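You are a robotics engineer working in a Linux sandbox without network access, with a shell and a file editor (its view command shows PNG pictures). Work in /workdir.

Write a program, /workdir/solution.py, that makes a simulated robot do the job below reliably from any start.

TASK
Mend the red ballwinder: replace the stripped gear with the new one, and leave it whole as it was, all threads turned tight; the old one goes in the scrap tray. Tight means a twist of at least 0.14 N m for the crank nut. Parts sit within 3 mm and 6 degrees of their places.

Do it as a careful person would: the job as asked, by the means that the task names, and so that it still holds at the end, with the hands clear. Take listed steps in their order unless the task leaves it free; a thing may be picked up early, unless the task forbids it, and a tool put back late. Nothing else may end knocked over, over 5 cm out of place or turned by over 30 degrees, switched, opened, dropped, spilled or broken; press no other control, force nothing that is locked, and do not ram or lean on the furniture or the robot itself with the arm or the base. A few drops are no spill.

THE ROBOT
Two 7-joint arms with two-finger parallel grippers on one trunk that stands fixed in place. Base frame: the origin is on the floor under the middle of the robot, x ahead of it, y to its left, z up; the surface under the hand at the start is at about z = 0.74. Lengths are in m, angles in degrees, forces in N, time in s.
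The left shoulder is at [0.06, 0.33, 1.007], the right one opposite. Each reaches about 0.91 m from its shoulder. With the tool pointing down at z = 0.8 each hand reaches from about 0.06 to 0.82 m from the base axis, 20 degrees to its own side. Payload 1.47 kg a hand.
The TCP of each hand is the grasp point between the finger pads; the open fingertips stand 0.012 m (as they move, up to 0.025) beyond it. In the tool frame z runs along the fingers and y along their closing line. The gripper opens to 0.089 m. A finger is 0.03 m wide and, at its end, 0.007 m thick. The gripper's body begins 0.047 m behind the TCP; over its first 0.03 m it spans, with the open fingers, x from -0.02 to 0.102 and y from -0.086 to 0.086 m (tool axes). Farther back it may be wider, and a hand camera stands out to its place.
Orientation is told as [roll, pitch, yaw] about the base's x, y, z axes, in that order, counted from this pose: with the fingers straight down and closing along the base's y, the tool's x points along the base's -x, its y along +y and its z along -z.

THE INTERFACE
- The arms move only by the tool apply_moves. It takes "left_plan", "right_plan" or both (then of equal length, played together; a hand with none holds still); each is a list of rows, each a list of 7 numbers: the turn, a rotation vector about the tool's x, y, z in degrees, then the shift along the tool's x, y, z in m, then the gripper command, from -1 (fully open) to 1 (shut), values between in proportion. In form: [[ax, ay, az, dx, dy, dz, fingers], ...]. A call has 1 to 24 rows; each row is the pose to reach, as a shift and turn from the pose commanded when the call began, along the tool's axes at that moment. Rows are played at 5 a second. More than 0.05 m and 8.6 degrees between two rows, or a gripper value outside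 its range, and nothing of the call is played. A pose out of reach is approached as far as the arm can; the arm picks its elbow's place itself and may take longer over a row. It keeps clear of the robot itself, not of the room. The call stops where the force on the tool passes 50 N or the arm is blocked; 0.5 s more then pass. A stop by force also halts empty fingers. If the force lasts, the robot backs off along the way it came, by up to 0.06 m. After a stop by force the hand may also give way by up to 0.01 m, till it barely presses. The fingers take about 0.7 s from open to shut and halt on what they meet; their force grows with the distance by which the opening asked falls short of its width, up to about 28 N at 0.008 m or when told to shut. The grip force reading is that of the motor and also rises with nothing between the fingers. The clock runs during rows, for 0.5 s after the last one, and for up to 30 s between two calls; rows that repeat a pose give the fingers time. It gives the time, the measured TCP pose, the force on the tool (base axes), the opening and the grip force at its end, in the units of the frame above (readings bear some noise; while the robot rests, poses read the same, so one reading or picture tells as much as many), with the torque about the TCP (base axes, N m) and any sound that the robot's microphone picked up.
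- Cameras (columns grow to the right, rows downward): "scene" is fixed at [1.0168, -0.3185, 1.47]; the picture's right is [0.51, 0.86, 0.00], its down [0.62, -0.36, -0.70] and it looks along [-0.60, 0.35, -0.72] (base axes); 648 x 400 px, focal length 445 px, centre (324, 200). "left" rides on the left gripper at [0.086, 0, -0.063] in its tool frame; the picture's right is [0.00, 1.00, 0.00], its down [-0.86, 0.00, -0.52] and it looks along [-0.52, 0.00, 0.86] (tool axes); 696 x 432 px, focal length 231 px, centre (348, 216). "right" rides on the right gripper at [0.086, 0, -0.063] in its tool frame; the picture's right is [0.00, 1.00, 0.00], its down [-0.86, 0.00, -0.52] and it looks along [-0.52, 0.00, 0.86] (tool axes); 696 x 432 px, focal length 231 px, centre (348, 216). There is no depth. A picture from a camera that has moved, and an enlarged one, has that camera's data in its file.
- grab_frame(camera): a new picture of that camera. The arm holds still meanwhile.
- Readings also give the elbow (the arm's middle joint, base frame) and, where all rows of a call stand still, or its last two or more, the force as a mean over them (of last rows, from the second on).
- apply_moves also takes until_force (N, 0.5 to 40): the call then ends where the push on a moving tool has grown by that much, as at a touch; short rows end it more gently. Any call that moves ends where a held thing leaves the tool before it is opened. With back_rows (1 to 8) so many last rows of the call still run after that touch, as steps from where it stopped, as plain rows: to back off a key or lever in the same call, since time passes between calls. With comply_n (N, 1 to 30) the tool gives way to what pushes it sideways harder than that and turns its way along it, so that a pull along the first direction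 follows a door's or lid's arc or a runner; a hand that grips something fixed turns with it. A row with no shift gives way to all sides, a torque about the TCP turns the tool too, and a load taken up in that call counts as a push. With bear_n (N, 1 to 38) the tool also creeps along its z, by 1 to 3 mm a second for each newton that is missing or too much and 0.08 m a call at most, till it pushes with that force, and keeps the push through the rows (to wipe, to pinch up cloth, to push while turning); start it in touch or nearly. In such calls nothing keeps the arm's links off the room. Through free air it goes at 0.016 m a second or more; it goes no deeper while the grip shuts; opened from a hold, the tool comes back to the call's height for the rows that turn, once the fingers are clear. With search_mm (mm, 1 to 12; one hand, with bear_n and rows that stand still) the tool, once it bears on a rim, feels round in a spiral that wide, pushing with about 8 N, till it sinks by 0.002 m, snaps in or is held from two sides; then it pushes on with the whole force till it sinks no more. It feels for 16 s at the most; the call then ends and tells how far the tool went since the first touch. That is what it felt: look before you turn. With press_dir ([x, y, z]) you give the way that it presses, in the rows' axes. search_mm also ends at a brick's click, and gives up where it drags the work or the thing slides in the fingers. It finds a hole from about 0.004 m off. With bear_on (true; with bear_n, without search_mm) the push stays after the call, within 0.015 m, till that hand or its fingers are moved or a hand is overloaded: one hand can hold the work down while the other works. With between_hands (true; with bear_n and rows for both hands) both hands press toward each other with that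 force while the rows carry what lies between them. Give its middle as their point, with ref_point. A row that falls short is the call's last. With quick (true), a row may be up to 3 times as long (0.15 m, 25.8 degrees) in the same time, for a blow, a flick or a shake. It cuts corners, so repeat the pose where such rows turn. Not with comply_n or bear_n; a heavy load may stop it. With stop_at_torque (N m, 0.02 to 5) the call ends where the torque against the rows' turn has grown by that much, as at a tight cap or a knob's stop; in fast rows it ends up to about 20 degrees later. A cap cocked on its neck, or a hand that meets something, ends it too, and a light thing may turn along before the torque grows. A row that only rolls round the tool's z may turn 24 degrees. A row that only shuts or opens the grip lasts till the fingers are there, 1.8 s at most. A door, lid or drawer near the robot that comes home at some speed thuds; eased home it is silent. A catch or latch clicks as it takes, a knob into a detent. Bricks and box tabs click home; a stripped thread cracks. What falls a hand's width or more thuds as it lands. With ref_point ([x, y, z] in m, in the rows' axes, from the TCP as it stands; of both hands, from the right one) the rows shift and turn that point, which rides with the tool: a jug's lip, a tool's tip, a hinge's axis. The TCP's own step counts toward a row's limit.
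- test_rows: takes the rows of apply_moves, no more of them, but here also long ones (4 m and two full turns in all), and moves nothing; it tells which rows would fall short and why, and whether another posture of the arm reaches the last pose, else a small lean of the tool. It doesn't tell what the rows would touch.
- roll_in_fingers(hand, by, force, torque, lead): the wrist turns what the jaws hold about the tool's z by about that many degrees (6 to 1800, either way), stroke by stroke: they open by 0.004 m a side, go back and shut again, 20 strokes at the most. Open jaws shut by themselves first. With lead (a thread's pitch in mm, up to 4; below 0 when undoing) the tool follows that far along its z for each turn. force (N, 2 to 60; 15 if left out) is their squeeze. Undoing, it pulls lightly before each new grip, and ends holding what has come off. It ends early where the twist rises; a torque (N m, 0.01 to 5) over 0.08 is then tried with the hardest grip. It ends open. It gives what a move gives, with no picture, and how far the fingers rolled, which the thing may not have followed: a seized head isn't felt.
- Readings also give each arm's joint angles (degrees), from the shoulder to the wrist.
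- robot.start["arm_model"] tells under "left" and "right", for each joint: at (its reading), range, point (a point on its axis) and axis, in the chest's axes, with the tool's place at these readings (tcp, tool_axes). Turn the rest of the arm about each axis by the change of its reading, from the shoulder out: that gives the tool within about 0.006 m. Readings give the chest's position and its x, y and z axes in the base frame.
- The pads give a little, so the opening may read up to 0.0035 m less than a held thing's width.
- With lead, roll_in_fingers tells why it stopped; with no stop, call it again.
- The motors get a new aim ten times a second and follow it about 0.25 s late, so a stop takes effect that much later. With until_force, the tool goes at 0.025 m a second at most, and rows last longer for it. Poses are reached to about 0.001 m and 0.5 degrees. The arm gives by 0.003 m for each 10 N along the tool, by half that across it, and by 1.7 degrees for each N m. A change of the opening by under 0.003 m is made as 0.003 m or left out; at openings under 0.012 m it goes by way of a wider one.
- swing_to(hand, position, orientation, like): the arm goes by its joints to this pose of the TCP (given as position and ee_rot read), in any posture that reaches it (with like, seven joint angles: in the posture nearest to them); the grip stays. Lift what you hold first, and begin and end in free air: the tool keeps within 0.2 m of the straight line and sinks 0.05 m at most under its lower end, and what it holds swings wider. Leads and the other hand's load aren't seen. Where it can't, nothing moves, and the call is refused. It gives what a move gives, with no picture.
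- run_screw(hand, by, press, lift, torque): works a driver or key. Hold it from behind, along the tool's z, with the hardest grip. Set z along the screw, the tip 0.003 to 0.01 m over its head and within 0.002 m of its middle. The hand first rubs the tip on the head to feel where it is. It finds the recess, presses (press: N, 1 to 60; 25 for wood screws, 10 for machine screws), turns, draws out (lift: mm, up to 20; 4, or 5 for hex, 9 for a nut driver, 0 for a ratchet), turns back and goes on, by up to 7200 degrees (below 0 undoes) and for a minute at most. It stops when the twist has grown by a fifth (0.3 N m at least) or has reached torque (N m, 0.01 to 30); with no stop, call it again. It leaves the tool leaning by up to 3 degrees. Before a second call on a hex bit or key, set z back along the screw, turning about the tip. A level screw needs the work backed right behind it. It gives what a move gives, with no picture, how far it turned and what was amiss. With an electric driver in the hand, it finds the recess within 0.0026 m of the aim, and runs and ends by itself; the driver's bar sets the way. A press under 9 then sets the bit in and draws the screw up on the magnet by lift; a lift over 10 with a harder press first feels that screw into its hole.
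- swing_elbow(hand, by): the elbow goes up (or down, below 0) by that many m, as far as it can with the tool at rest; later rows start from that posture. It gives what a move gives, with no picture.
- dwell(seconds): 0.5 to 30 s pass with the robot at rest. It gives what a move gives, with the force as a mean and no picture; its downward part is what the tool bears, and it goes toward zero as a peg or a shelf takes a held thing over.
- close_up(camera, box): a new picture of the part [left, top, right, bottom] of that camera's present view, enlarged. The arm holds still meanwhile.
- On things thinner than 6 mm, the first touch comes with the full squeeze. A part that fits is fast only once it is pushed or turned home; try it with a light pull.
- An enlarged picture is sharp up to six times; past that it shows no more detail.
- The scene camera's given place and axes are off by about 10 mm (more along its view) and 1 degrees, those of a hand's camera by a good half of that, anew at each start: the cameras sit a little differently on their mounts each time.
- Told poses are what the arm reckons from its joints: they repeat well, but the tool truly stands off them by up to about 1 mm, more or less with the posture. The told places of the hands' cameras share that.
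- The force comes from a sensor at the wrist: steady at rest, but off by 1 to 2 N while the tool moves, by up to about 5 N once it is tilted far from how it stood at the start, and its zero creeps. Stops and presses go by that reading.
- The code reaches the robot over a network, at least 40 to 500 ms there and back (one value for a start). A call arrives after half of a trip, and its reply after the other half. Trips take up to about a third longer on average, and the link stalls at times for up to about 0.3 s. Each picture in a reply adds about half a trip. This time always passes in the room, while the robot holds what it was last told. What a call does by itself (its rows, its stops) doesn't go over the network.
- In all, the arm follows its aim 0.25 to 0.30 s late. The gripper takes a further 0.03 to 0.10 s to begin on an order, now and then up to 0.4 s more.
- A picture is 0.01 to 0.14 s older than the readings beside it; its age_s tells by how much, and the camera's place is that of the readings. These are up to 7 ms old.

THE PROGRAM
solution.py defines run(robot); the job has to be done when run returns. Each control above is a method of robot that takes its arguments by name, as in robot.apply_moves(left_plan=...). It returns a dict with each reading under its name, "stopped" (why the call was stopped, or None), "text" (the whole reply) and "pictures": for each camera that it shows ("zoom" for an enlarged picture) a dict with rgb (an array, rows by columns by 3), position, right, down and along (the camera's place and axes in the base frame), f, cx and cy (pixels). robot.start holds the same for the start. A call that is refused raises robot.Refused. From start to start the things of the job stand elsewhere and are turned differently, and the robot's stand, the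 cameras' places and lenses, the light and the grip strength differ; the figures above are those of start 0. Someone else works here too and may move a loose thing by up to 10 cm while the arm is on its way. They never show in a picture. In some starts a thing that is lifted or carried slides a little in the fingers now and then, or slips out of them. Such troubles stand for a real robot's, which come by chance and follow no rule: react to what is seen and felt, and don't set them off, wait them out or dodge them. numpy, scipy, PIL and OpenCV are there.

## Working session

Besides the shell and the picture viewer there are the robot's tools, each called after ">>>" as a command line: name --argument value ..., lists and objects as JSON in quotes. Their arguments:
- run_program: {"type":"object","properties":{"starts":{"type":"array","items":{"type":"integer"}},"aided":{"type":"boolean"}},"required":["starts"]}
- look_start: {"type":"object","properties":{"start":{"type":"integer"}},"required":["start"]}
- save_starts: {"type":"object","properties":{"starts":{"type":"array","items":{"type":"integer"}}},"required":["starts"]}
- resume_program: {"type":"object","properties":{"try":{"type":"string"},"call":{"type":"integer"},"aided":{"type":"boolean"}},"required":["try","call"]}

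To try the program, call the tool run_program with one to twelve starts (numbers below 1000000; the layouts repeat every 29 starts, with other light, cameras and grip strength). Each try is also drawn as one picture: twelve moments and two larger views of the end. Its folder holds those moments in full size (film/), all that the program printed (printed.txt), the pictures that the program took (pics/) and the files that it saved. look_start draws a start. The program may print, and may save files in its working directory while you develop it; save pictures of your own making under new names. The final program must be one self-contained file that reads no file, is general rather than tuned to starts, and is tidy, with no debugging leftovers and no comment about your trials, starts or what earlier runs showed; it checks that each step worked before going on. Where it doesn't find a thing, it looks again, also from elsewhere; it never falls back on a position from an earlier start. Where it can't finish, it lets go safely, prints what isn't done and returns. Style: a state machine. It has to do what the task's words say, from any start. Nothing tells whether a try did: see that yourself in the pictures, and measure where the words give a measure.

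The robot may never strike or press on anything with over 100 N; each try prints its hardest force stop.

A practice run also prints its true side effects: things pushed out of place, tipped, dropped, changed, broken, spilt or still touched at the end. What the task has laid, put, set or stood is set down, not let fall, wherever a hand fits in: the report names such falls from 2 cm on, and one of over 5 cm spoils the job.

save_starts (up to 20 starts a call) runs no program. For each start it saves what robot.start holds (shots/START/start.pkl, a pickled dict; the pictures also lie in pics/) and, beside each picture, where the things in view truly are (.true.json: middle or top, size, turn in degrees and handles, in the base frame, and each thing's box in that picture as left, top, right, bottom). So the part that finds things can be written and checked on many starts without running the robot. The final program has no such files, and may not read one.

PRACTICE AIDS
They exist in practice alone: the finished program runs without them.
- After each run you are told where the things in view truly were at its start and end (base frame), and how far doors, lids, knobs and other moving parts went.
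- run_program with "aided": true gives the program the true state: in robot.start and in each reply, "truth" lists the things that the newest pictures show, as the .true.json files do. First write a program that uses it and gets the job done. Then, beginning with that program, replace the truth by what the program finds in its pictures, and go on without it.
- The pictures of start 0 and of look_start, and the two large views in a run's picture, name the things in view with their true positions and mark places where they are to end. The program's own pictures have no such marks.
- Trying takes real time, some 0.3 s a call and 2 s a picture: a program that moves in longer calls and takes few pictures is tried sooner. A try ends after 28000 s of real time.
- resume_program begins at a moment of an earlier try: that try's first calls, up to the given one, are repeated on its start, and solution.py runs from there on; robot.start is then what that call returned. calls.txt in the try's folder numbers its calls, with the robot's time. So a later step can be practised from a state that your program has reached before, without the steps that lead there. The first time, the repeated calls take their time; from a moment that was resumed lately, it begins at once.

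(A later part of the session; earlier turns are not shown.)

```bash
cd /workdir && ls -la . src dev runs | head -100 && cat src/a_geo.py
```

```text
.:
total 52
drwxr-xr-x  8 agent agent 4096 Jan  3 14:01 .
drwxr-xr-x 22 root  root  4096 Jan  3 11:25 ..
drwxr-xr-x  2 agent agent 4096 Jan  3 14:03 dev
-rw-r--r--  1 agent agent  388 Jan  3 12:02 m.py
-rw-r--r--  1 agent agent  699 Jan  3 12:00 mont.py
drwxr-xr-x  2 agent agent 4096 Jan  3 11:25 pics
drwxr-xr-x 17 agent agent 4096 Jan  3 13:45 runs
drwxr-xr-x 31 agent agent 4096 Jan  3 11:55 shots
-rw-r--r--  1 agent agent 6317 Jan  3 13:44 solution.py
drwxr-xr-x  2 agent agent 4096 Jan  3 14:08 src
drwxr-xr-x  3 agent agent 4096 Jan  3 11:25 start0
-rw-r--r--  1 agent agent  570 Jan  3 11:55 tab.py

dev:
total 160
drwxr-xr-x 2 agent agent  4096 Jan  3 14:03 .
drwxr-xr-x 8 agent agent  4096 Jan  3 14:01 ..
-rw-r--r-- 1 agent agent  2299 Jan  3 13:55 P0.pkl
-rw-r--r-- 1 agent agent  8142 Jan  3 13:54 P010.pkl
-rw-r--r-- 1 agent agent  7389 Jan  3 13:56 Pall.pkl
-rw-r--r-- 1 agent agent  3162 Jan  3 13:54 bundle.py
-rw-r--r-- 1 agent agent  1035 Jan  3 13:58 dims.json
-rw-r--r-- 1 agent agent  2711 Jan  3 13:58 dims.py
-rw-r--r-- 1 agent agent  1017 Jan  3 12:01 e1.py
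-rw-r--r-- 1 agent agent  1535 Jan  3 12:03 e2.py
-rw-r--r-- 1 agent agent   708 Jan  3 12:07 e3.py
-rw-r--r-- 1 agent agent  3426 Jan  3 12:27 e4.py
-rw-r--r-- 1 agent agent  3165 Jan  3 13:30 e5.py
-rw-r--r-- 1 agent agent  1752 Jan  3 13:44 e6.py
-rw-r--r-- 1 agent agent  3472 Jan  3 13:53 fit0.py
-rw-r--r-- 1 agent agent   244 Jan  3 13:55 init0.pkl
-rw-r--r-- 1 agent agent 12404 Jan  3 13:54 init010.pkl
-rw-r--r-- 1 agent agent  1206 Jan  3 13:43 k.py
-rw-r--r-- 1 agent agent  3500 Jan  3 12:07 lib0.py
-rw-r--r-- 1 agent agent  4565 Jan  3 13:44 lib1.py
-rw-r--r-- 1 agent agent   798 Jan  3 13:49 t1.py
-rw-r--r-- 1 agent agent  1103 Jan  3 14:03 t10.py
-rw-r--r-- 1 agent agent  1052 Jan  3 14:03 t11.py
-rw-r--r-- 1 agent agent  1066 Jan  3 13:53 t2.py
-rw-r--r-- 1 agent agent   880 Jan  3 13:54 t3.py
-rw-r--r-- 1 agent agent  1720 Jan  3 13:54 t4.py
-rw-r--r-- 1 agent agent  2806 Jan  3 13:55 t5.py
-rw-r--r-- 1 agent agent  1380 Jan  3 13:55 t6.py
-rw-r--r-- 1 agent agent  1085 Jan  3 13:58 t7.py
-rw-r--r-- 1 agent agent  1072 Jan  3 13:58 t8.py
-rw-r--r-- 1 agent agent   846 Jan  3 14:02 t9.py
-rw-r--r-- 1 agent agent  1355 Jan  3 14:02 tv.py
-rw-r--r-- 1 agent agent  5646 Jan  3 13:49 vis0.py

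runs:
total 68
drwxr-xr-x 17 agent agent 4096 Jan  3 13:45 .
drwxr-xr-x  8 agent agent 4096 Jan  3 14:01 ..
drwxr-xr-x  3 agent agent 4096 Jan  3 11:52 002_start1
drwxr-xr-x  4 agent agent 4096 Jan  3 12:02 004_start0
drwxr-xr-x  4 agent agent 4096 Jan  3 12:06 005_start0
drwxr-xr-x  4 agent agent 4096 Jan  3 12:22 006_start0
drwxr-xr-x  4 agent agent 4096 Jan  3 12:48 007_start0
drwxr-xr-x  4 agent agent 4096 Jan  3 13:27 008_start0
drwxr-xr-x  4 agent agent 4096 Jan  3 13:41 009_start0
drwxr-xr-x  4 agent agent 4096 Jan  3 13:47 010_start1
drwxr-xr-x  4 agent agent 4096 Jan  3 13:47 010_start10
drwxr-xr-x  4 agent agent 4096 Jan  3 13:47 010_start16
drwxr-xr-x  4 agent agent 4096 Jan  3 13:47 010_start25
drwxr-xr-x  4 agent agent 4096 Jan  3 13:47 010_start28
drwxr-xr-x  4 agent agent 4096 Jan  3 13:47 010_start3
drwxr-xr-x  4 agent agent 4096 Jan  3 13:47 010_start6
drwxr-xr-x  4 agent agent 4096 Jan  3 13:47 010_start8

src:
total 60
drwxr-xr-x 2 agent agent  4096 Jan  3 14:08 .
drwxr-xr-x 8 agent agent  4096 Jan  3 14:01 ..
-rw-r--r-- 1 agent agent 10172 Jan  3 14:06 a_geo.py
-rw-r--r-- 1 agent agent  8650 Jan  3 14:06 b_vis.py
-rw-r--r-- 1 agent agent  7724 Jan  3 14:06 c_arm.py
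-rw-r--r-- 1 agent agent  7313 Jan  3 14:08 d_bench.py
-rw-r--r-- 1 agent agent  9932 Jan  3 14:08 e_job.py
"""Replace the stripped gear of the red ballwinder.

The parts are found by fitting edge models to the hand cameras' pictures. A state
machine takes the winder apart, scraps the old gear and builds it up again.
Lengths are in m and angles in degrees; only the models are drawn in mm.
"""
import enum
import functools
import itertools
from dataclasses import dataclass

import cv2
import numpy as np
from scipy.optimize import least_squares
from scipy.spatial.transform import Rotation

MM = 0.001
TABLE = 0.74
UP = np.array([0.0, 0.0, 1.0])
TOOL_DOWN = np.diag([-1.0, 1.0, -1.0])


class Setback(Exception):
    """A step didn't work; the job takes stock and tries again."""


# ---------------------------------------------------------------- geometry

def turn(x=0.0, y=0.0, z=0.0):
    return Rotation.from_rotvec([x, y, z], degrees=True).as_matrix()


def turn_vector(R):
    return Rotation.from_matrix(R).as_rotvec(degrees=True)


def wrap(angle, period=360.0):
    return (angle + period / 2) % period - period / 2


def heading(angle):
    return np.array([np.cos(np.radians(angle)), np.sin(np.radians(angle)), 0.0])


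def bearing(v):
    return np.degrees(np.arctan2(v[1], v[0]))


def yaw_and_lean(R):
    """Splits R into a turn about the vertical and a lean after it (a turn vector)."""
    axis = np.cross(UP, R[:, 2])
    sine = np.linalg.norm(axis)
    angle = np.degrees(np.arctan2(sine, R[2, 2]))
    lean = axis / sine * angle if sine > 1e-9 else np.array([angle, 0.0, 0.0])
    return bearing((turn(*-lean) @ R)[:, 0]), lean


class Pose:
    """A place and its axes; `pose @ other` carries a pose or points along."""

    def __init__(self, p=(0, 0, 0), R=np.eye(3)):
        self.p, self.R = np.array(p, float), np.array(R, float)

    @staticmethod
    def step(d):
        """The pose for three shifts in mm and three turns."""
        return Pose(np.asarray(d[:3]) * MM, turn(*d[3:]))

    def __matmul__(self, other):
        if isinstance(other, Pose):
            return Pose(self.p + self.R @ other.p, self.R @ other.R)
        return np.asarray(other, float) @ self.R.T + self.p

    def shifted(self, v):
        return Pose(self.p + v, self.R)

    @property
    def inverse(self):
        return Pose(-self.R.T @ self.p, self.R.T)

    @property
    def yaw(self):
        return yaw_and_lean(self.R)[0]

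    @property
    def tilt(self):
        return np.degrees(np.arccos(np.clip(self.R[2, 2], -1, 1)))

    def gap(self, other):
        return np.linalg.norm(self.p - other.p), np.linalg.norm(turn_vector(self.R.T @ other.R))


# ---------------------------------------------------------------- models

def circle(radius, count, x=0.0, y=0.0, phase=0.0):
    a = np.radians(phase + np.arange(count) * 360 / count)
    return np.column_stack([x + radius * np.cos(a), y + radius * np.sin(a)])


def rectangle(x0, x1, y0, y1):
    return np.array([[x0, y0], [x1, y0], [x1, y1], [x0, y1]], float)


def teeth(count, x=0.0, phase=0.0):
    """The outline of a gear of module 2."""
    tooth = np.array([[count - 2.5, -2], [count + 2, -0.95], [count + 2, 0.95], [count - 2.5, 2]])
    turns = [turn(z=phase + 360 * k / count)[:2, :2] for k in range(count)]
    return np.vstack([tooth @ R.T for R in turns]) + [x, 0]


def at_height(outline, z):
    return np.column_stack([outline, np.full(len(outline), z)]) * MM


class Shape:
    """The edges that show in a picture, and the convex solids that hide things or are in the way."""

    def __init__(self):
        self.points, self.tangents, self.surface = np.zeros((3, 0, 3))
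        self.round_sides, self.solids = [], []

    def line(self, a, b, count):
        along = (np.arange(count)[:, None] + 0.5) / count
        self.points = np.vstack([self.points, a + (b - a) * along])
        self.tangents = np.vstack([self.tangents, np.tile((b - a) / np.linalg.norm(b - a), (count, 1))])

    def loop(self, outline, z, spacing):
        corners = at_height(outline, z)
        for a, b in zip(corners, np.roll(corners, -1, 0)):
            self.line(a, b, max(1, round(np.linalg.norm(b - a) / MM / spacing)))

    def ring(self, radius, z, count, x=0.0, y=0.0):
        self.points = np.vstack([self.points, at_height(circle(radius, count, x, y), z)])
        self.tangents = np.vstack([self.tangents, at_height(circle(1 / MM, count, phase=90), 0)])

    def solid(self, low_outline, z0, z1, high_outline=None):
        low = at_height(low_outline, z0)
        high = at_height(low_outline if high_outline is None else high_outline, z1)
        normals = np.cross(np.roll(low, -1, 0) - low, high - low)
        normals /= np.linalg.norm(normals, axis=1)[:, None]
        offsets = np.r_[(normals * low).sum(1), high[0, 2], -low[0, 2]]
        self.solids.append((np.vstack([low, high]), np.vstack([normals, UP, -UP]), offsets))
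        rings = [low + (high - low) * f for f in np.linspace(0, 1, 2 + int((z1 - z0) / 15))]
        rings += [cap.mean(0) + (cap - cap.mean(0)) * f for cap in (low, high) for f in (0.4, 0.7, 0.85)]
        dots = [np.linspace(a, b, 1 + int(np.linalg.norm(b - a) / 0.005), endpoint=False)
                for ring in rings for a, b in zip(ring, np.roll(ring, -1, 0))]
        self.surface = np.vstack([self.surface, *dots])

    def cone(self, r0, z0, r1, z1, count=0, x=0.0, y=0.0):
        """A round solid; `count` points mark each side of its silhouette."""
        self.solid(circle(r0, 16, x, y), z0, z1, circle(r1, 16, x, y))
        if count:
            self.round_sides.append((np.array([x, y, 0]) * MM, r0 * MM, z0 * MM, r1 * MM, z1 * MM, count))

    def edges(self, eye):
        """Edge points and their directions, with the silhouettes as seen from `eye`."""
        points, tangents = [self.points], [self.tangents]
        for centre, r0, z0, r1, z1, count in self.round_sides:
            away = eye - centre
            cosine = (r0 + (r1 - r0) * (eye[2] - z0) / (z1 - z0)) / np.hypot(*away[:2])
            for side in (1, -1) if abs(cosine) < 1 else ():
                out = heading(bearing(away) + side * np.degrees(np.arccos(cosine)))
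                a, b = centre + r0 * out + z0 * UP, centre + r1 * out + z1 * UP
                points.append(a + (b - a) * (np.arange(count)[:, None] + 0.5) / count)
                tangents.append(np.tile((b - a) / np.linalg.norm(b - a), (count, 1)))
        return np.vstack(points), np.vstack(tangents)

    def hides(self, points, eye):
        hidden = np.zeros(len(points), bool)
        for _, normals, offsets in self.solids:
            rate = (eye - points) @ normals.T
            rate[np.abs(rate) < 1e-12] = 1e-12
            t = (offsets - 0.12 * MM - points @ normals.T) / rate
            hidden |= np.where(rate > 0, t, 1).min(1) > np.where(rate < 0, t, 0).max(1)
        return hidden


PINS = (-37, 56.5)
SPINDLE_TOP = 73.6 * MM


def winder_shape():
    """The winder without its loose parts: origin under the spindle, x toward the spool."""
    s = Shape()
    s.solid(rectangle(-55, 145, -45, 45), 0, 20)
    s.cone(11, 20, 11, 23)
    s.ring(11, 23, 40)
    s.cone(4, 23, 4, 72.2, 20)
    s.cone(4, 72.2, 3, 73.6)
    s.ring(3, 73.6, 20)
    for x in PINS:
        s.cone(6, 20, 6, 36, x=x)
        s.ring(6, 36, 24, x)
        s.cone(3, 36, 3, 44, 3, x)
        s.cone(3, 44, 1.8, 47, x=x)
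        s.ring(1.8, 47, 10, x)
    s.cone(29.5, 23, 29.5, 33, x=PINS[1])
    s.loop(teeth(32, PINS[1], 180 / 32), 33, 5)
    s.cone(30, 49, 30, 52, x=101)
    s.ring(30, 52, 48, 101)
    s.cone(16, 52, 16, 111, 12, 101)
    s.cone(18, 111, 14, 116, x=101)
    s.cone(2, 20, 8, 105, x=137, y=37)
    return s


def gear_shape():
    s = Shape()
    s.cone(21.5, 0, 21.5, 10)
    s.loop(teeth(24), 10, 2.5)
    s.cone(12, 10, 12, 23, 6)
    s.ring(12, 10, 36)
    s.ring(12, 23, 36)
    boss = circle(9.85, 6, phase=30)
    s.solid(boss, 23, 32)
    s.loop(boss, 23, 2)
    s.loop(boss, 32, 1.2)
    for a, b in zip(at_height(boss, 23), at_height(boss, 32)):
        s.line(a, b, 4)
    s.ring(4.35, 32, 36)
    s.surface = np.vstack([s.surface, at_height(circle(26, 32), 0), at_height(circle(26, 32), 10)])
    return s


def guard_shape():
    s = Shape()
    plate = rectangle(-46, 65.5, -27, 27)
    s.solid(plate, 0, 8)
    s.loop(plate, 0, 3)
    s.loop(plate, 8, 3)
    s.ring(13, 8, 40)
    for x in PINS:
        s.ring(3.6, 8, 12, x)
    return s


def crank_shape():
    s = Shape()
    s.cone(16, 0, 16, 15, 8)
    s.cone(16, 15, 15, 16)
    s.ring(16, 0, 40)
    s.ring(15, 16, 48)
    s.ring(4.5, 16, 24)
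    arm = rectangle(-7.6, 7.6, -52.7, -12)
    s.solid(arm, 8.8, 15.4)
    s.loop(arm, 8.8, 3)
    s.loop(arm, 15.4, 3)
    s.cone(6.4, 15.4, 8.5, 43, 10, y=-45)
    s.cone(8.5, 43, 5, 49, 3, y=-45)
    s.ring(5, 49, 16, y=-45)
    return s


def nut_shape():
    s = Shape()
    s.cone(9, 0, 9, 5)
    s.cone(13, 5, 13, 14, 6)
    s.cone(13, 14, 12.2, 15)
    s.ring(13, 5, 32)
    s.ring(12.2, 15, 48)
    s.ring(4.7, 15, 28)
    return s


def tray_shape():
    s = Shape()
    corners = [circle(10, 12, *(40 * np.sqrt(2) * heading(a + 45))[:2], phase=a)[:4] for a in range(0, 360, 90)]
    s.loop(np.vstack(corners), 20, 3)
    s.solid(rectangle(-42, 42, -42, 42), 0, 4)
    for x0, x1, y0, y1 in ((-50, -46, -46, 46), (46, 50, -46, 46), (-46, 46, -50, -46), (-46, 46, 46, 50)):
        s.solid(rectangle(x0, x1, y0, y1), 12, 20)
    return s


def fingertip(opening):
    """How far the fingertips stand beyond the TCP; they move on an arc."""
    return np.sqrt(0.0485 ** 2 - ((opening - 0.023) / 2) ** 2) - 0.0232


@functools.lru_cache(maxsize=64)
def hand_shape(opening, with_body):
    """The gripper in the hand's frame: z runs up the arm, x away from the camera."""
    s = Shape()
    tip, half = -fingertip(opening) / MM, opening / 2 / MM
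    for side in (1, -1):
        for x, y0, y1, z0, z1 in ((15, 0, 7, tip, tip + 42), (9, 7, 14, tip + 15, tip + 42),
                                  (17, 0, 42, tip + 41, 48)):
            s.solid(rectangle(-x, x, *sorted([side * (half + y0), side * (half + y1)])), z0, z1)
    if with_body:
        s.solid(rectangle(-102, 20, -half - 42, half + 42), 47, 77)
        s.solid(circle(55, 12), 77, 250)
    return s
```

```bash
cd /workdir && cat src/b_vis.py src/c_arm.py
```

```text
# ---------------------------------------------------------------- vision

# How freely a fit may shift (mm) and turn a thing, by axis.
UPRIGHT = (20, 20, 20, 0.01, 0.01, 10)
NEARLY_UPRIGHT = (20, 20, 20, 0.3, 0.3, 10)
LOOSE = (20, 20, 20, 15, 15, 15)


def told_camera(picture):
    u, _, vt = np.linalg.svd(np.array([picture["right"], picture["down"], picture["along"]]).T)
    return Pose(picture["position"], u @ vt)


def edge_maps(image):
    """For twelve directions, how clearly an edge runs that way at each pixel."""
    image = cv2.GaussianBlur(image, (0, 0), 0.8)
    scale = 0.25 / (image.mean(2, keepdims=True) + 40)
    gx, gy = (cv2.Sobel(image, cv2.CV_32F, dx, 1 - dx) * scale for dx in (1, 0))
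    xx, xy, yy = (gx * gx).sum(2), (gx * gy).sum(2), (gy * gy).sum(2)
    strength, total = np.tanh(np.sqrt(xx + yy) / 0.2), xx + yy + 1e-9
    maps = []
    for c, s, _ in (heading(a).tolist() for a in range(0, 180, 15)):
        share = (xx * s * s - 2 * xy * s * c + yy * c * c) / total
        maps.append(strength * share * share * share)
    return maps


class View:
    """A picture and its camera. A group is a list of (shape, pose) that moves as one."""

    def __init__(self, picture, mount, fingers):
        self.image = cv2.GaussianBlur(np.asarray(picture["rgb"], np.float32), (0, 0), 0.8)
        self.focal, self.centre = picture["f"], np.array([picture["cx"], picture["cy"]])
        self.told = told_camera(picture)
        self.camera = self.told @ mount
        self.fingers = fingers

    def project(self, points):
        seen = (points - self.camera.p) @ self.camera.R
        return self.centre + self.focal * seen[..., :2] / np.maximum(seen[..., 2:], 1e-4)

    def inside(self, pixels):
        return ((pixels > 4) & (pixels < np.array(self.image.shape[1::-1]) - 4)).all(-1)

    def sample(self, pixels, image=None):
        pixels = (pixels - 0.5).astype(np.float32)
        return cv2.remap(self.image if image is None else image, pixels[..., 0], pixels[..., 1],
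                         cv2.INTER_LINEAR, borderMode=cv2.BORDER_REPLICATE)

    def hidden(self, points, things):
        hidden = np.zeros(len(points), bool)
        for shape, pose in [*things, self.fingers]:
            hidden |= shape.hides(pose.inverse @ points, pose.inverse @ self.camera.p)
        return hidden

    def edges(self, group, pose, others=()):
        """The group's edge points in view: in its own frame, as pixels, and their normals there."""
        points, tangents = [], []
        for shape, place in group:
            p, t = shape.edges((pose @ place).inverse @ self.camera.p)
            points.append(place @ p)
            tangents.append(t @ place.R.T)
        points, tangents = np.vstack(points), np.vstack(tangents)
        pixels = self.project(pose @ points)
        along = self.project(pose @ (points + tangents * 1e-4)) - pixels
        length = np.linalg.norm(along, axis=1)
        seen = self.inside(pixels) & (length > 1e-6)
        seen[seen] = ~self.hidden(pose @ points[seen], [(s, pose @ p) for s, p in group] + list(others))
        return points[seen], pixels[seen], along[seen, ::-1] * [1, -1] / length[seen, None]

    def nearest_edges(self, pixels, normals, reach):
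        """How far along each normal the likeliest edge lies, and how clear it is."""
        steps = np.arange(-reach - 2.0, reach + 3)
        lines = pixels[:, None] + steps[:, None] * normals[:, None]
        across = normals[:, None, ::-1] * [-1, 1]
        colours = sum(self.sample(lines + k * across) for k in (-1.5, 0, 1.5)) / 3
        slope = np.linalg.norm(colours[:, 2:] - colours[:, :-2], axis=2)
        contrast = slope / (colours[:, 1:-1].mean(2) + 40)
        peaks = (slope[:, 1:-1] >= slope[:, 2:]) & (slope[:, 1:-1] > slope[:, :-2])
        merit = peaks * np.tanh(contrast[:, 1:-1] / 0.25) * np.exp(-0.5 * (steps[2:-2] / (0.6 * reach)) ** 2)
        i, j = np.arange(len(pixels)), merit.argmax(1) + 1
        a, b, c = slope[i, j - 1], slope[i, j], slope[i, j + 1]
        offsets = steps[j + 1] + np.clip(0.5 * (a - c) / np.minimum(a - 2 * b + c, -1e-6), -0.5, 0.5)
        return offsets, np.clip((contrast[i, j] - 0.03) / 0.08, 0, 1) * (merit.max(1) > 0)

    def fit(self, group, pose, spread, others=(), slack=2.5):
        """Draws a group onto the picture's edges from `slack` mm off; gives (match, pose)."""
        per_mm = self.focal * MM / np.linalg.norm(pose.p - self.camera.p)
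        spread, change = np.array(spread, float), np.zeros(6)

        def placed(d):
            return Pose(pose.p + d[:3] * MM, turn(*d[3:]) @ pose.R)

        for reach in np.geomspace(max(3, slack * per_mm), 2.6, 3 if slack < 1 else 6).round().astype(int):
            points, pixels, normals = self.edges(group, placed(change), others)
            if len(points) < 30:
                return 0.0, pose
            offsets, weights = self.nearest_edges(pixels, normals, reach)
            slopes = np.column_stack([((self.project(placed(change + d) @ points) - pixels) * normals).sum(1)
                                      for d in np.eye(6) * 0.01]) / 0.01
            step = np.zeros(6)
            for scale in (0.6, 0.4, 0.25, 0.2):
                weighted = slopes.T * weights / (1 + ((slopes @ step - offsets) / (scale * reach)) ** 2) ** 2
                step = np.linalg.solve(weighted @ slopes + np.diag(spread ** -2),
                                       weighted @ offsets - change / spread ** 2)
            change = change + step
        match = (weights * np.exp(-((slopes @ step - offsets) / 1.5) ** 2)).sum() / (len(points) + 10)
        return match, placed(change)

    def best_fit(self, group, guesses, spread, others=(), slack=2.5):
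        return max((self.fit(group, guess, spread, others, slack) for guess in guesses), key=lambda f: f[0])

    def from_above(self, x, y, z):
        """The picture as a map of the level plane at z."""
        pixels = self.project(np.stack([x, y, np.full_like(x, z)], -1))
        row, column = np.array(x.shape) // 2
        stride = np.linalg.norm(pixels[row, column + 1] - pixels[row, column])
        image = cv2.GaussianBlur(self.image, (0, 0), min(0.4 * stride, 8)) if stride > 2 else None
        return self.sample(pixels, image), self.inside(pixels)

    def search(self, group, centre, half, turns, cell, keep):
        """Slides a group's level edges over a square round `centre`; gives the best poses."""
        points = np.vstack([place @ shape.points for shape, place in group])
        tangents = np.vstack([shape.tangents @ place.R.T for shape, place in group])
        n, rim = int(half / cell), int(np.linalg.norm(points, axis=1).max() / cell) + 2
        ticks = np.arange(-n - rim, n + rim + 1) * cell
        x, y = np.meshgrid(ticks + centre[0], ticks + centre[1])
        levels, best, which = {}, np.zeros((2 * n + 1,) * 2, np.float32), np.zeros((2 * n + 1,) * 2, int)
        for k, R in enumerate(turns):
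            eye = Pose(centre, R).inverse @ self.camera.p
            usable = np.abs(tangents @ R[2]) < 0.5
            for shape, place in group:
                usable[usable] = ~shape.hides(place.inverse @ points[usable], place.inverse @ eye)
            chosen = np.flatnonzero(usable)
            chosen = chosen[np.linspace(0, len(chosen) - 1, min(120, len(chosen))).astype(int)]
            cells = np.rint(points[chosen] @ R.T / [cell, cell, 2 * cell]).astype(int) + [rim, rim, 0]
            directions = np.rint(bearing((tangents[chosen] @ R.T).T) / 15).astype(int) % 12
            score = np.zeros_like(best)
            for (column, row, level), direction in zip(cells, directions):
                if level not in levels:
                    image, seen = self.from_above(x, y, centre[2] + level * 2 * cell)
                    levels[level] = [m * seen for m in edge_maps(image)]
                score += levels[level][direction][row:row + 2 * n + 1, column:column + 2 * n + 1]
            score /= len(chosen)
            which[score > best] = k
            best = np.maximum(best, score)
        found = []
        for _ in range(keep):
            row, column = np.unravel_index(best.argmax(), best.shape)
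            found.append(Pose(centre + np.array([column - n, row - n, 0]) * cell, turns[which[row, column]]))
            cv2.circle(best, (int(column), int(row)), int(max(3, half / 12 / cell)), 0, -1)
        return found

    def colour(self, points):
        """Hue in degrees, saturation and brightness at these points."""
        rgb = np.median(self.sample(self.project(points)[None])[0], axis=0)
        return cv2.cvtColor((rgb / 255)[None, None], cv2.COLOR_RGB2HSV)[0, 0]


# ---------------------------------------------------------------- arms

FULL_OPENING = 0.0888
UPPER_ARM, FOREARM, WRIST_OFFSET, WRIST_TO_TCP = 0.2977, 0.3512, 0.076, 0.2468
UPPER_ARM_BEND, FOREARM_BEND = 10.16, 12.77
PICTURE = np.array([696, 432])


class Link:
    """The robot and its newest readings."""

    def __init__(self, robot):
        self.robot, self.readings = robot, robot.start

    def call(self, control, **arguments):
        try:
            reply = getattr(self.robot, control)(**arguments)
        except self.robot.Refused as refusal:
            raise Setback(f"{control} was refused: {refusal}") from None
        if "left_position" in reply:
            self.readings = reply
        return reply


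class Arm:
    """One arm. Its poses are those of the hand: level when the fingers point straight down."""

    def __init__(self, link, side):
        self.link, self.side, self.sign = link, side, 1 if side == "left" else -1
        start = link.readings
        chest = Pose(start["chest position"], np.array(start["chest axes"]).T)
        self.shoulder = chest @ [0.06, 0.33 * self.sign, 0]
        self.aim = self.pose
        self.fingers = -1.0
        picture = start["pictures"][side]
        self.focal, self.told_mount = picture["f"], self.pose.inverse @ told_camera(picture)
        self.mount = Pose()

    def reading(self, name):
        return self.link.readings[f"{self.side}_{name}"]

    @property
    def pose(self):
        return Pose(self.reading("position"), Rotation.from_euler("xyz", self.reading("ee_rot"), True).as_matrix())

    @property
    def opening(self):
        return float(self.reading("gripper_width"))

    def spare_reach(self, hand):
        x, y, z = (hand @ [0, 0, WRIST_TO_TCP] - self.shoulder) @ hand.R
        return UPPER_ARM + FOREARM - np.hypot(np.hypot(x, y) - WRIST_OFFSET, z)

    def wrist_angle(self, hand):
        """How far the hand is rolled, 0 to 360; the wrist can't pass the ends."""
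        return -bearing((hand @ [0, 0, WRIST_TO_TCP] - self.shoulder) @ hand.R) % 360

    def can_take(self, hand, spare=0.003):
        return self.spare_reach(hand) > spare and 12 < self.wrist_angle(hand) < 348

    def outward(self, point):
        return bearing(point - self.shoulder)

    def viewpoint(self, point, distance, wrist_angle):
        """A pose that points at `point`, leaning outward only as far as the reach asks."""
        outward = self.outward(point)
        for lean in range(0, 50, 3):
            R = turn(*(lean * heading(outward - 90))) @ turn(z=outward + wrist_angle)
            hand = Pose(point + distance * R[:, 2], R)
            if self.spare_reach(hand) > 0.015:
                return hand
        raise Setback(f"too far for the {self.side} hand to look at")

    def between(self, start, goal, step, turn_step=8.0):
        """Poses from start (left out) to goal, rolling the way that the wrist allows."""
        (yaw0, lean0), (yaw1, lean1) = yaw_and_lean(start.R), yaw_and_lean(goal.R)
        roll = wrap(yaw1 - yaw0)
        if abs(roll) > 30:
            allowed = self.wrist_angle(goal) - self.wrist_angle(start) + self.outward(goal.p) - self.outward(start.p)
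            roll = allowed + wrap(roll - allowed)
        count = np.ceil(max(np.linalg.norm(goal.p - start.p) / step,
                            np.hypot(roll, np.linalg.norm(lean1 - lean0)) / turn_step, 1))
        return [Pose(start.p + (goal.p - start.p) * f, turn(*(lean0 + (lean1 - lean0) * f)) @ turn(z=yaw0 + roll * f))
                for f in np.arange(1, count + 1) / count]

    def play(self, poses, **options):
        """Runs through poses; gives the reason if the robot stopped on the way."""
        for first in range(0, len(poses), 24):
            part = poses[first:first + 24]
            moves = [self.aim.inverse @ pose for pose in part]
            rows = [[*(TOOL_DOWN @ turn_vector(m.R)).tolist(), *(TOOL_DOWN @ m.p).tolist(), self.fingers]
                    for m in moves]
            stopped = self.link.call("apply_moves", **{f"{self.side}_plan": rows}, **options)["stopped"]
            shift, angle = self.pose.gap(part[-1])
            if not stopped and (shift > 0.008 or angle > 4):
                stopped = "the hand fell short"
            self.aim = self.pose if stopped else part[-1]
            if stopped:
                return stopped
        return None

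    def move(self, *goals, step=0.025):
        poses = [self.aim]
        for goal in goals:
            poses += self.between(poses[-1], goal, step)
        stopped = self.play(poses[1:])
        if stopped:
            raise Setback(f"the {self.side} hand was stopped: {stopped}")

    def feel(self, goal, force, step):
        """Goes toward goal; True if it touched something first."""
        return self.play(self.between(self.aim, goal, step), until_force=force) is not None

    def settle(self, goal):
        """Takes out what the joints' friction leaves of the way to goal."""
        for share in (0.8, 0.6, 0.5, 0.5):
            shift, angle = self.pose.gap(goal)
            if shift < 0.35 * MM and angle < 0.3:
                break
            now = self.pose
            self.play([Pose(self.aim.p + share * (goal.p - now.p),
                            turn(*(share * turn_vector(goal.R @ now.R.T))) @ self.aim.R)])
        self.aim = goal

    def set_opening(self, opening):
        self.fingers = float(np.clip(1 - 2 * opening / FULL_OPENING, -1, 1))
        self.play([self.aim])

    def swing(self, position, yaw):
        """Goes to a level pose by the joints, with the elbow straight above the arm's line."""
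        hand = Pose(position, turn(z=yaw))
        wrist = hand @ [0, 0, WRIST_TO_TCP] - self.shoulder
        out = np.hypot(*wrist[:2]) - WRIST_OFFSET
        a, b, d = UPPER_ARM, FOREARM, min(np.hypot(out, wrist[2]), UPPER_ARM + FOREARM - 1e-4)
        shoulder = np.degrees(np.arctan2(out, wrist[2]) - np.arccos((a * a + d * d - b * b) / (2 * a * d)))
        elbow = np.degrees(np.arccos((d * d - a * a - b * b) / (2 * a * b)))
        shoulder, elbow = shoulder - UPPER_ARM_BEND, elbow + UPPER_ARM_BEND + FOREARM_BEND
        joints = [-self.sign * self.outward(hand.p), shoulder, 0, elbow, 0, 180 - shoulder - elbow,
                  self.sign * (self.wrist_angle(hand) - 180)]
        stopped = self.link.call("swing_to", hand=self.side, position=hand.p.tolist(),
                                 orientation=[0, 0, float(wrap(yaw))], like=[float(q) for q in joints])["stopped"]
        self.aim = self.pose
        if stopped:
            raise Setback(f"the {self.side} arm was stopped: {stopped}")

    def roll(self, **arguments):
        """Turns the thing between the fingers, stroke by stroke."""
        reply = self.link.call("roll_in_fingers", hand=self.side, **arguments)
        self.aim = self.pose
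        return reply

    def view(self, point=None, radius=None):
        """The whole picture, or a close-up of the ball of `radius` round `point`."""
        fingers = hand_shape(round(self.opening, 3), False), self.pose
        if point is None:
            return View(self.link.call("grab_frame", camera=self.side)["pictures"][self.side], self.mount, fingers)
        seen = (self.pose @ self.told_mount @ self.mount).inverse @ point
        depth = max(seen[2], 0.02)
        half = PICTURE / PICTURE[1] * np.clip(self.focal * radius * np.linalg.norm(seen) / depth ** 2, 36, 216)
        middle = np.clip(PICTURE / 2 + self.focal * seen[:2] / depth, half, PICTURE - half)
        box = np.rint([*(middle - half), *(middle + half)]).astype(int).tolist()
        return View(self.link.call("close_up", camera=self.side, box=box)["pictures"]["zoom"], self.mount, fingers)
```

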